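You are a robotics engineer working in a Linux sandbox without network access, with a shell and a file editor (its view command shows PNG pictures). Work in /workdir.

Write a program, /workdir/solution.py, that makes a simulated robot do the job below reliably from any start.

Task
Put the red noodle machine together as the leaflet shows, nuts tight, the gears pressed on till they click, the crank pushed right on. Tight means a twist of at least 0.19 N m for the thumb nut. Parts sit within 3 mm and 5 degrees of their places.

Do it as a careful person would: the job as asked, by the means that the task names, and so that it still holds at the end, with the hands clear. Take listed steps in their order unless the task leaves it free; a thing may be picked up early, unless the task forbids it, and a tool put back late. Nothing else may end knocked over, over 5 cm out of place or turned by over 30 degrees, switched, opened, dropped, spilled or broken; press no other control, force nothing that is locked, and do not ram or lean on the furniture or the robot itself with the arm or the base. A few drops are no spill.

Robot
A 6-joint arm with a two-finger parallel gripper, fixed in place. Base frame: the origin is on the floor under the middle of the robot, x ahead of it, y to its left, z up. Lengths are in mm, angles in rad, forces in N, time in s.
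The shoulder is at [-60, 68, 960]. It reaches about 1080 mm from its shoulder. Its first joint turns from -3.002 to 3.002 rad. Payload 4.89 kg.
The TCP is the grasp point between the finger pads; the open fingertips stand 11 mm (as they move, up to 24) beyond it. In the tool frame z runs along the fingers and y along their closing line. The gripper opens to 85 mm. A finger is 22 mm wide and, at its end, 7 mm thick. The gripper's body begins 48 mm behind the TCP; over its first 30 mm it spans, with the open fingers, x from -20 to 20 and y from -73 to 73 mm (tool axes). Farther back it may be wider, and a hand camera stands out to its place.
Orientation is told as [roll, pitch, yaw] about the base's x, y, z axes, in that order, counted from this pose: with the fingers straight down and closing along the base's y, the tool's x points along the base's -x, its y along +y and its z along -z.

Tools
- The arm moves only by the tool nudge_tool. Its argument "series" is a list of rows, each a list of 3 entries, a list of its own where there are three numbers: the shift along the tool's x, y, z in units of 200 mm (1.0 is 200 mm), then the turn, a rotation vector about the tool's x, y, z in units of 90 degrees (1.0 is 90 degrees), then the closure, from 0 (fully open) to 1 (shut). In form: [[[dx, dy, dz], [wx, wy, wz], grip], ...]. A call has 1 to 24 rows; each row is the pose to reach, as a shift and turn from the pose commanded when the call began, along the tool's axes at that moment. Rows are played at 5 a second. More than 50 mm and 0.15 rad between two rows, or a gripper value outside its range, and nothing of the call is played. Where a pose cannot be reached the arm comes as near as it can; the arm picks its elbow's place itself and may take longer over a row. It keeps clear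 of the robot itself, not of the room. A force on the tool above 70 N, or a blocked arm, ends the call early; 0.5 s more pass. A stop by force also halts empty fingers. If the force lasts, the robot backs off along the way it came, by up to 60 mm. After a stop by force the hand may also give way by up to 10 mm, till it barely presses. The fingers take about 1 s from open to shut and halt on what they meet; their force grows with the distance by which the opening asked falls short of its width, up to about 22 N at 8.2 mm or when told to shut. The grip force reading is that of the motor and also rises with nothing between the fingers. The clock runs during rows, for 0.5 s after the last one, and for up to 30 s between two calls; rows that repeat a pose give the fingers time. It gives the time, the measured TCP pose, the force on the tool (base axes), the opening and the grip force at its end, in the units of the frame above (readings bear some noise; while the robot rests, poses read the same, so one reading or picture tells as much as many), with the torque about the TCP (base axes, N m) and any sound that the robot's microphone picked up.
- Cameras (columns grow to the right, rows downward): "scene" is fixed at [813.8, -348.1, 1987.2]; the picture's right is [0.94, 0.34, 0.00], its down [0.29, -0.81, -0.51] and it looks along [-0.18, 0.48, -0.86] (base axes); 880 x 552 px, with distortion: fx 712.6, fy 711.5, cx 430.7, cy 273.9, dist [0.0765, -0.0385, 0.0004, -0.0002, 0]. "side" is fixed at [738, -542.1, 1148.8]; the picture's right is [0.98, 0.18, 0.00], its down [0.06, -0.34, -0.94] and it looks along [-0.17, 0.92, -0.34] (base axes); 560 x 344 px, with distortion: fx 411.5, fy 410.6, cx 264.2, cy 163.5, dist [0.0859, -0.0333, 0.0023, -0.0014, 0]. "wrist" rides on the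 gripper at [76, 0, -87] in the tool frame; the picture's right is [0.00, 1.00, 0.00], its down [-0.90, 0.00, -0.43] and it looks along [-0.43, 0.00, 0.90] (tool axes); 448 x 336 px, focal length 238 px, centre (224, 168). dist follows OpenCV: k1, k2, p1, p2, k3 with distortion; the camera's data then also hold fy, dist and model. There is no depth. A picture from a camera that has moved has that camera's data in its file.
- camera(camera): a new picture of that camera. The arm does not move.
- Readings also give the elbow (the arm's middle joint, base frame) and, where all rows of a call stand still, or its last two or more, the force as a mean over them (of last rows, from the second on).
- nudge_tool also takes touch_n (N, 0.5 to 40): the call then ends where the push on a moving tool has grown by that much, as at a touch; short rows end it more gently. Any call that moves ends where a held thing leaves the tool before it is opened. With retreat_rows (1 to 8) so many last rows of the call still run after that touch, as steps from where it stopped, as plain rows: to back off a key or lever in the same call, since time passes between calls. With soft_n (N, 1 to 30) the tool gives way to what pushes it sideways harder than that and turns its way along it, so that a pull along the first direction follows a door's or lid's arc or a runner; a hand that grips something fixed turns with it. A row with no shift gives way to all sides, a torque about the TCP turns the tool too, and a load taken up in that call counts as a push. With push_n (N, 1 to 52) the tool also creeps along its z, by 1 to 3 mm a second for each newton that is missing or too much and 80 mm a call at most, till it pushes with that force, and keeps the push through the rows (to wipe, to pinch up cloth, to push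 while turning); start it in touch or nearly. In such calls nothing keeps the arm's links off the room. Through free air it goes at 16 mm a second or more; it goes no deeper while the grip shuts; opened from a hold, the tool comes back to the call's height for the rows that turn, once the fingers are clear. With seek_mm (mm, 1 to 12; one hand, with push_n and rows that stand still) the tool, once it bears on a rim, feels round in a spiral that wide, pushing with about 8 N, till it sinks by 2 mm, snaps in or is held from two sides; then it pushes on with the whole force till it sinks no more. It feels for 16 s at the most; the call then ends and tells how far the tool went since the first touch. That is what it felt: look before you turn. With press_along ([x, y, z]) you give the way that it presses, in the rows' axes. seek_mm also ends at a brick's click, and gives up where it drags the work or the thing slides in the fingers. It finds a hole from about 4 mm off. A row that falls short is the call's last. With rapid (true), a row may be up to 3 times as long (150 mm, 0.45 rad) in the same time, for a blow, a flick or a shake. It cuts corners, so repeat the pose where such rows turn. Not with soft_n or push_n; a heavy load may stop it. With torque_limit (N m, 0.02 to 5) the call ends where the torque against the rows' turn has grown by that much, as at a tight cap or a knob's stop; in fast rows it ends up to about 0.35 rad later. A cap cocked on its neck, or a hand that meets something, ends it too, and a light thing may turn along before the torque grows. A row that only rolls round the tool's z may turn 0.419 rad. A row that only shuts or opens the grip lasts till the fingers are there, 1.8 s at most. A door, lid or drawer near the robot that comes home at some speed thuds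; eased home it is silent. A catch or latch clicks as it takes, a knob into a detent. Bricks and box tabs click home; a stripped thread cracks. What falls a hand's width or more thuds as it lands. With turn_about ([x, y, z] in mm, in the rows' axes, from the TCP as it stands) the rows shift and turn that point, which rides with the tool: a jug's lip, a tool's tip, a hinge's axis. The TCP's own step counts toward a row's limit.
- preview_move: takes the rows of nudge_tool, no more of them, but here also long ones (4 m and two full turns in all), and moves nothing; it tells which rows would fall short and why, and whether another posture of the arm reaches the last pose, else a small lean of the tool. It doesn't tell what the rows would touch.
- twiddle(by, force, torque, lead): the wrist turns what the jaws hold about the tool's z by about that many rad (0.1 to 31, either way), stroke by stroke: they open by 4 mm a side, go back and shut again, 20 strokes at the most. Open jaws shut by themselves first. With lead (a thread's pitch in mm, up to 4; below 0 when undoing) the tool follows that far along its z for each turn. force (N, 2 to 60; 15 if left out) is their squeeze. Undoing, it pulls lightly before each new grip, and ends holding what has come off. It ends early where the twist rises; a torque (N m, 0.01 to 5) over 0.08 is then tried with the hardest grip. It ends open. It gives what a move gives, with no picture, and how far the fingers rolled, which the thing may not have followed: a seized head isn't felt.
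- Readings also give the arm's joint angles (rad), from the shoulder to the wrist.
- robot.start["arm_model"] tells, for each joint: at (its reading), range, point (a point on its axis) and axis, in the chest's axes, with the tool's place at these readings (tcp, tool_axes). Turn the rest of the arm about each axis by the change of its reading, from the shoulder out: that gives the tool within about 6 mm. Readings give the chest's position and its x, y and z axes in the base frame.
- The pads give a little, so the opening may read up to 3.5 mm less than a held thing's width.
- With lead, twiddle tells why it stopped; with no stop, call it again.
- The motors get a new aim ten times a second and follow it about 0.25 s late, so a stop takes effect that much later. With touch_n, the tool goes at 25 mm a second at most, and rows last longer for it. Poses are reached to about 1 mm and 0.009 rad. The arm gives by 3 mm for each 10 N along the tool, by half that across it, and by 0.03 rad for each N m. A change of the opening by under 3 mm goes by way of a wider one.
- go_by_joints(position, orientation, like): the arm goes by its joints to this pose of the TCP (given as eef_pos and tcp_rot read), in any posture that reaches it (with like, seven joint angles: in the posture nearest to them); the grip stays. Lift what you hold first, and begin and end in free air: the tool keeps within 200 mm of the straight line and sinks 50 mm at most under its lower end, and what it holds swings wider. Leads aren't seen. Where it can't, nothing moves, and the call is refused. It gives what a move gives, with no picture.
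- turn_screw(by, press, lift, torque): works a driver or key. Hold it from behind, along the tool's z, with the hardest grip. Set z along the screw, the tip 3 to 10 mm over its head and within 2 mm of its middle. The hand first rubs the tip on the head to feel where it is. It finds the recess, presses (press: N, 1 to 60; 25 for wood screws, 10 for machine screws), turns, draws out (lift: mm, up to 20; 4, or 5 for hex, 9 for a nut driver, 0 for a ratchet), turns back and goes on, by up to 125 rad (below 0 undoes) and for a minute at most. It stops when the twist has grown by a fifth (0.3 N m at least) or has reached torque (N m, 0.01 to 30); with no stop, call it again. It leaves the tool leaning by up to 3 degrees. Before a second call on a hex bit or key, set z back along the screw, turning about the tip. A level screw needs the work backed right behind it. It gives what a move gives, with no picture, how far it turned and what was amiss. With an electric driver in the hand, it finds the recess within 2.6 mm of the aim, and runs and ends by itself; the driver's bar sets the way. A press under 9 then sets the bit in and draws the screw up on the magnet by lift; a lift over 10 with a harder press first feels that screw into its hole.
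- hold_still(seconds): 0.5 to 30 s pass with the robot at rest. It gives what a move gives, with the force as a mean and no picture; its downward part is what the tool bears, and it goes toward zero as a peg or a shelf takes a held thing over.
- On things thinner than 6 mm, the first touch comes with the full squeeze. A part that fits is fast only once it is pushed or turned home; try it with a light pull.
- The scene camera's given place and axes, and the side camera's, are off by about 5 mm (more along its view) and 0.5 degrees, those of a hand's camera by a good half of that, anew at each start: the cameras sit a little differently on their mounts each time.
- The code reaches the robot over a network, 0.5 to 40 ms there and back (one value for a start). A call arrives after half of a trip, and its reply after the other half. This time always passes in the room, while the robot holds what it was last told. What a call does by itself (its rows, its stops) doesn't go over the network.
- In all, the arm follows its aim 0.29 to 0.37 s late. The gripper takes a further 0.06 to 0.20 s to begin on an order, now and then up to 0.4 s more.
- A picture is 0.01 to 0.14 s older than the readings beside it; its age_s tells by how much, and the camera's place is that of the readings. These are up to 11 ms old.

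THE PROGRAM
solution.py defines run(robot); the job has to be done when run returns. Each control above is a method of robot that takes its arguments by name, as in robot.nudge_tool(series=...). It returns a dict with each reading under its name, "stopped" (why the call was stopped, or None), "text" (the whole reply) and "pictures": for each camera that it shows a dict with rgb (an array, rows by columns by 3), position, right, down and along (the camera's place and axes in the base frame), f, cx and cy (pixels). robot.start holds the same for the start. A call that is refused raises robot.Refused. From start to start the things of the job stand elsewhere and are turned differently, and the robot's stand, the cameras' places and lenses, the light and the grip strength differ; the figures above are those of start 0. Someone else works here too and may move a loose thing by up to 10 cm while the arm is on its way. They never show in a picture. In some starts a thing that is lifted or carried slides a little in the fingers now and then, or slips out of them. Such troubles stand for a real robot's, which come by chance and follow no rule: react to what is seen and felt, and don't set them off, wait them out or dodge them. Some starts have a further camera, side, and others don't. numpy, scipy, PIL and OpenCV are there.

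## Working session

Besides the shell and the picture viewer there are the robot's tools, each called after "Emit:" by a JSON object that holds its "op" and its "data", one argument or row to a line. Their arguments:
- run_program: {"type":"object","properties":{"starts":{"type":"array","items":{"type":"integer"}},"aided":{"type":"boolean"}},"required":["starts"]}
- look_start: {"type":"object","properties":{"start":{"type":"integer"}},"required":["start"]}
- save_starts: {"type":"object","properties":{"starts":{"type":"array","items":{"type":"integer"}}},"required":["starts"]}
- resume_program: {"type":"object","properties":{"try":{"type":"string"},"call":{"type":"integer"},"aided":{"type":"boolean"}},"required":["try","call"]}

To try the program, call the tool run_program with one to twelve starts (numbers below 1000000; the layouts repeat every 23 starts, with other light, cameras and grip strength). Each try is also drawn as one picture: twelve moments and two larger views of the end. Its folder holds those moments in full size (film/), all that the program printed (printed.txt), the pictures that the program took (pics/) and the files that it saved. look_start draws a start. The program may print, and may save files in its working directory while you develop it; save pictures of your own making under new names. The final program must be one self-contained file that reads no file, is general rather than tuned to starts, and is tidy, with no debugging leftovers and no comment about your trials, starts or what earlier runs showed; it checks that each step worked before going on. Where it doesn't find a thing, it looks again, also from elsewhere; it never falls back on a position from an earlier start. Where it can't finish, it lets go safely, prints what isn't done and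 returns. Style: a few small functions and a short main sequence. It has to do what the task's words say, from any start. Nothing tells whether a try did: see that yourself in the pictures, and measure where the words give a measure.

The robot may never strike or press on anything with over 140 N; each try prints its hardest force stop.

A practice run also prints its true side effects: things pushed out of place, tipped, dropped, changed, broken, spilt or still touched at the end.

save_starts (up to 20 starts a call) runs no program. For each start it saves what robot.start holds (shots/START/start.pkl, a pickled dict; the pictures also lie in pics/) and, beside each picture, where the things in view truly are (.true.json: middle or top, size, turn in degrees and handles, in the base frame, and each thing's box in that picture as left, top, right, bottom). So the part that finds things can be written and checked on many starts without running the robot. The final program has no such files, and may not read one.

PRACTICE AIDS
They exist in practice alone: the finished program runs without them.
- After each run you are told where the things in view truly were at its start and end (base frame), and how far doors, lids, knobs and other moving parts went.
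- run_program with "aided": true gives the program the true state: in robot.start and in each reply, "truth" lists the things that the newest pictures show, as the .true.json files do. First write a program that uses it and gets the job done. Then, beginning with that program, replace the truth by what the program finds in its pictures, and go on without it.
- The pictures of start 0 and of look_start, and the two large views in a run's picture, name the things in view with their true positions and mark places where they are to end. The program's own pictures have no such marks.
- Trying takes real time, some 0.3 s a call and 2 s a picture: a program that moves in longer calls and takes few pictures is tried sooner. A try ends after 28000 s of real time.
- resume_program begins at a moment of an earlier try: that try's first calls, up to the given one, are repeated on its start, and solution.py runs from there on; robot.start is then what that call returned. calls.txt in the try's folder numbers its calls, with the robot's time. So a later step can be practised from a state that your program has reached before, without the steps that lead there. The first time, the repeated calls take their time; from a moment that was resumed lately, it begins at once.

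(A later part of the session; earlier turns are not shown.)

View /workdir/end_wrist.png

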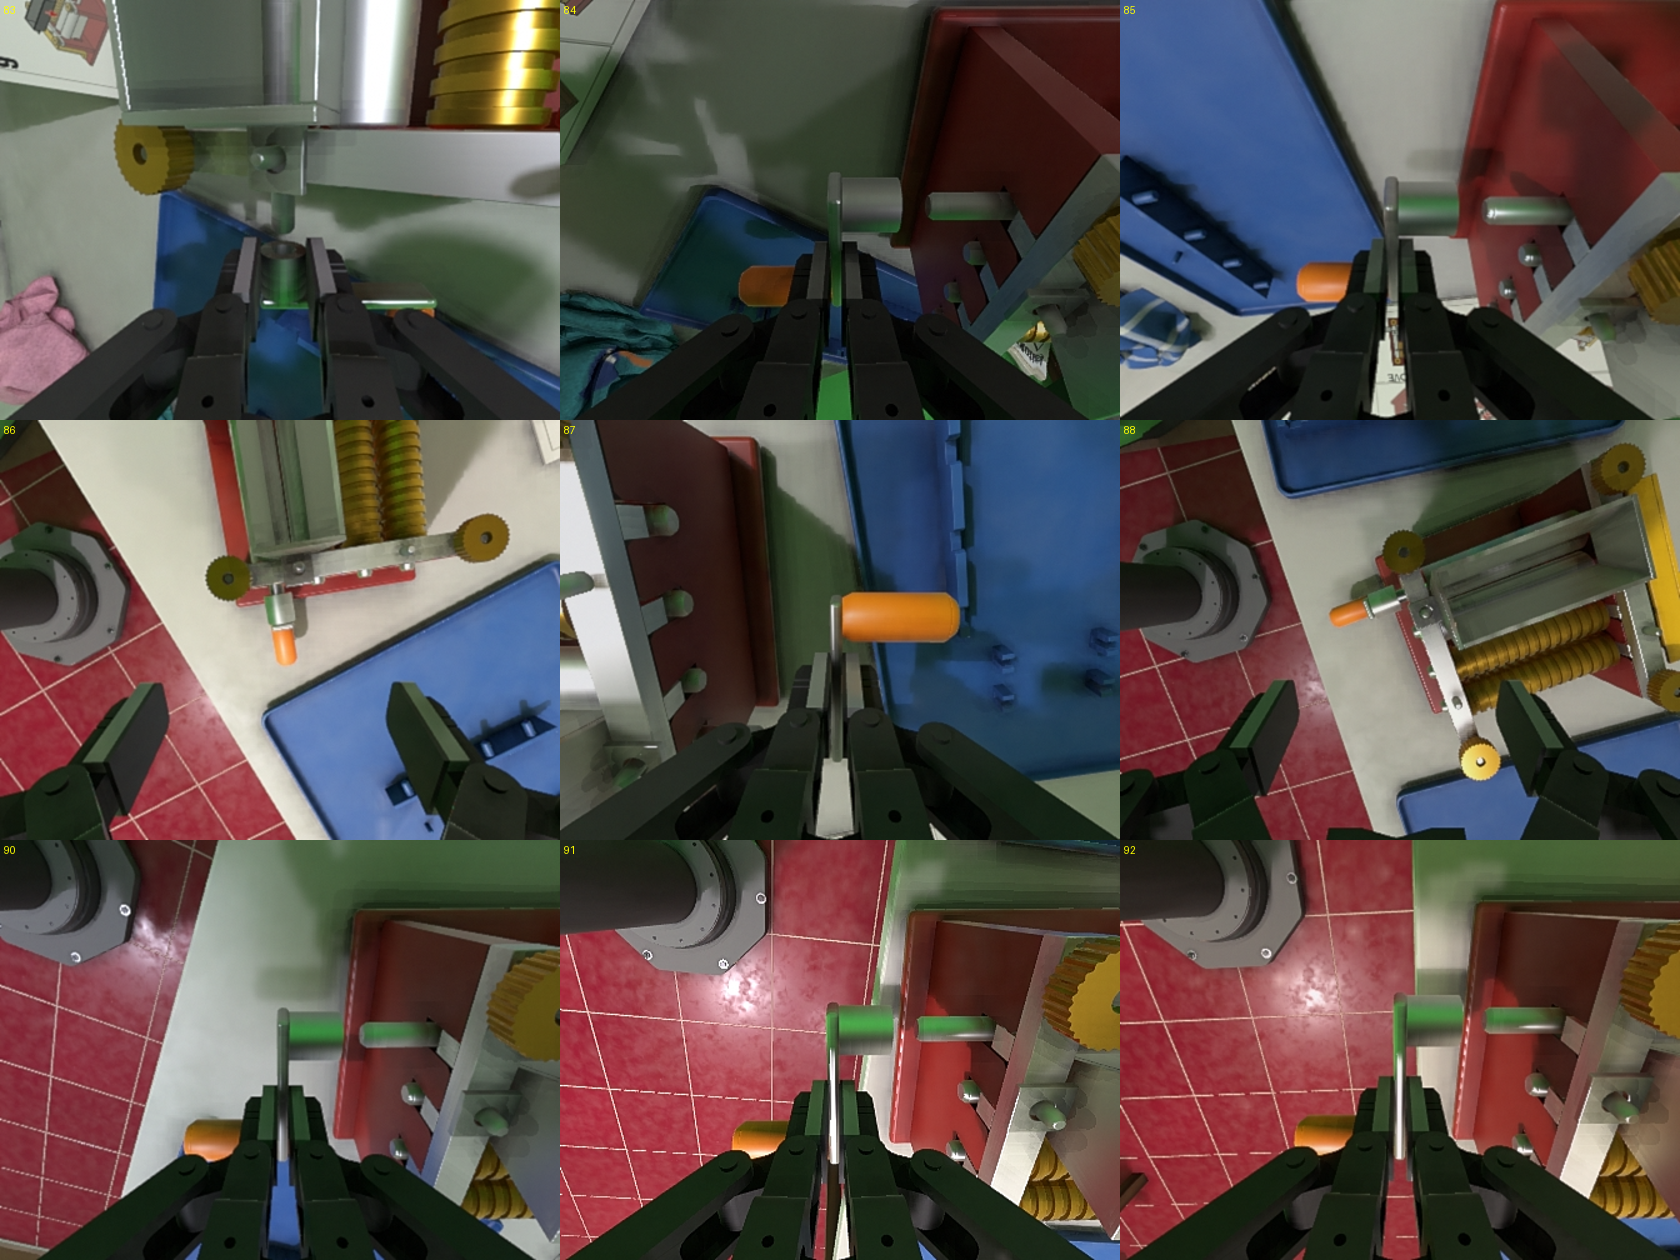

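View /workdir/end_scene.png

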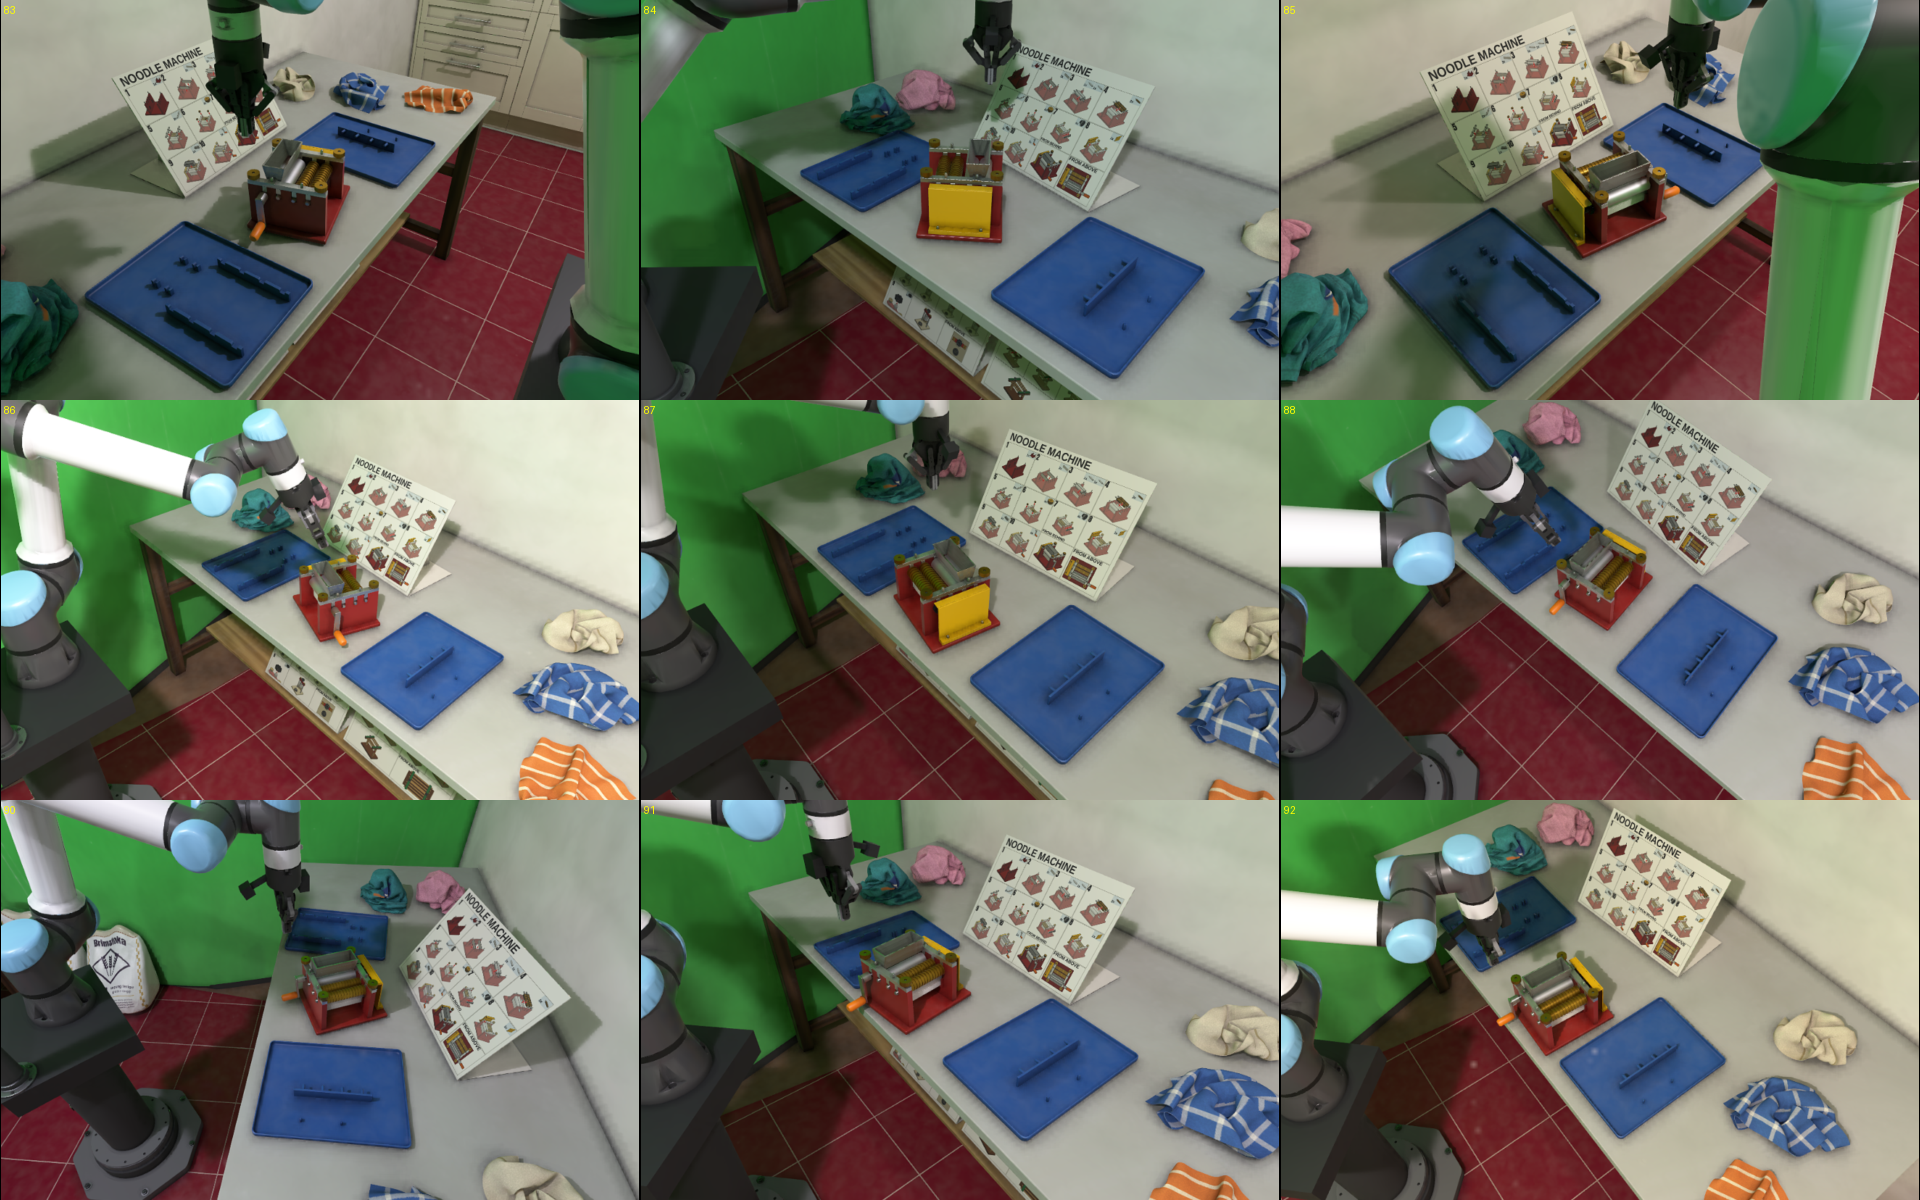

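View /workdir/runs/032_start89/film.png

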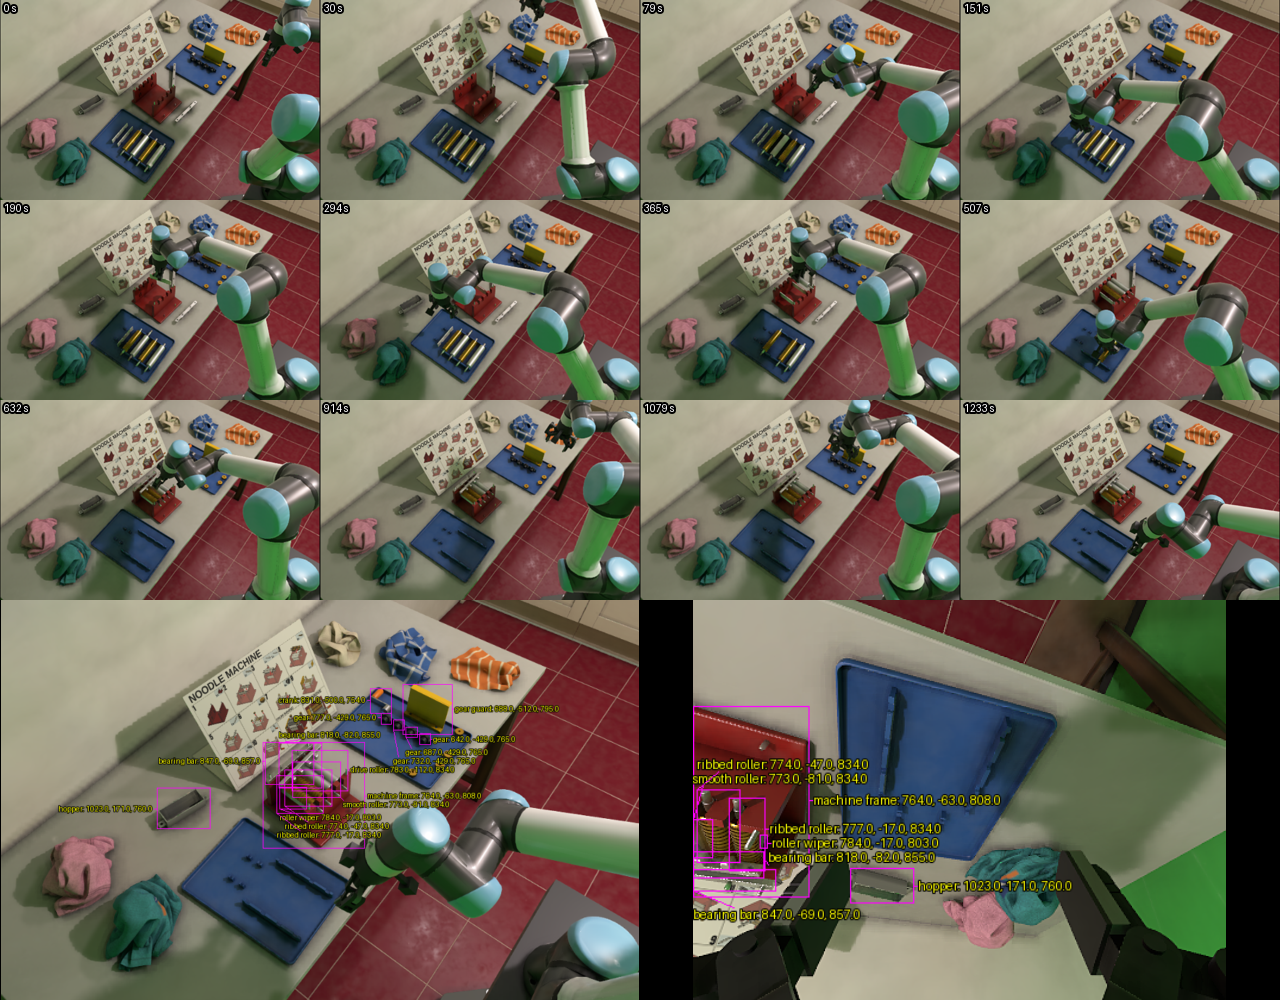

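```bash
cd /workdir; cmp solution.py runs/032_start92/solution.py && echo "solution.py is the tested file"; grep -n -i "DEV\|start [0-9]\|trial\|pickle\|open(\|truth" solution.py; grep -n "print(" solution.py; sed -n 1,16p solution.py
```

```text
solution.py is the tested file
1479:                print(f'{trouble}; trying again')
1508:        print('The noodle machine is put together.')
1510:        print(f'Stopped, as {failure}. Not in place:', ', '.join(shape.name for shape, _ in STEPS[len(fitter.fitted):]))
"""Puts the noodle machine together, step by step as its leaflet shows.

Every part has a small solid model. The hand camera finds a part by matching the model's edges, measures it
again in the fingers, and the arm then feels it into its place. Poses are 4x4 matrices; mm, rad, N.
"""
import itertools
from collections import namedtuple
from copy import copy
from functools import lru_cache

import cv2
import numpy as np
from scipy.spatial.transform import Rotation

inv, norm, rad = np.linalg.inv, np.linalg.norm, np.radians
UP = np.array([0., 0., 1.])
```

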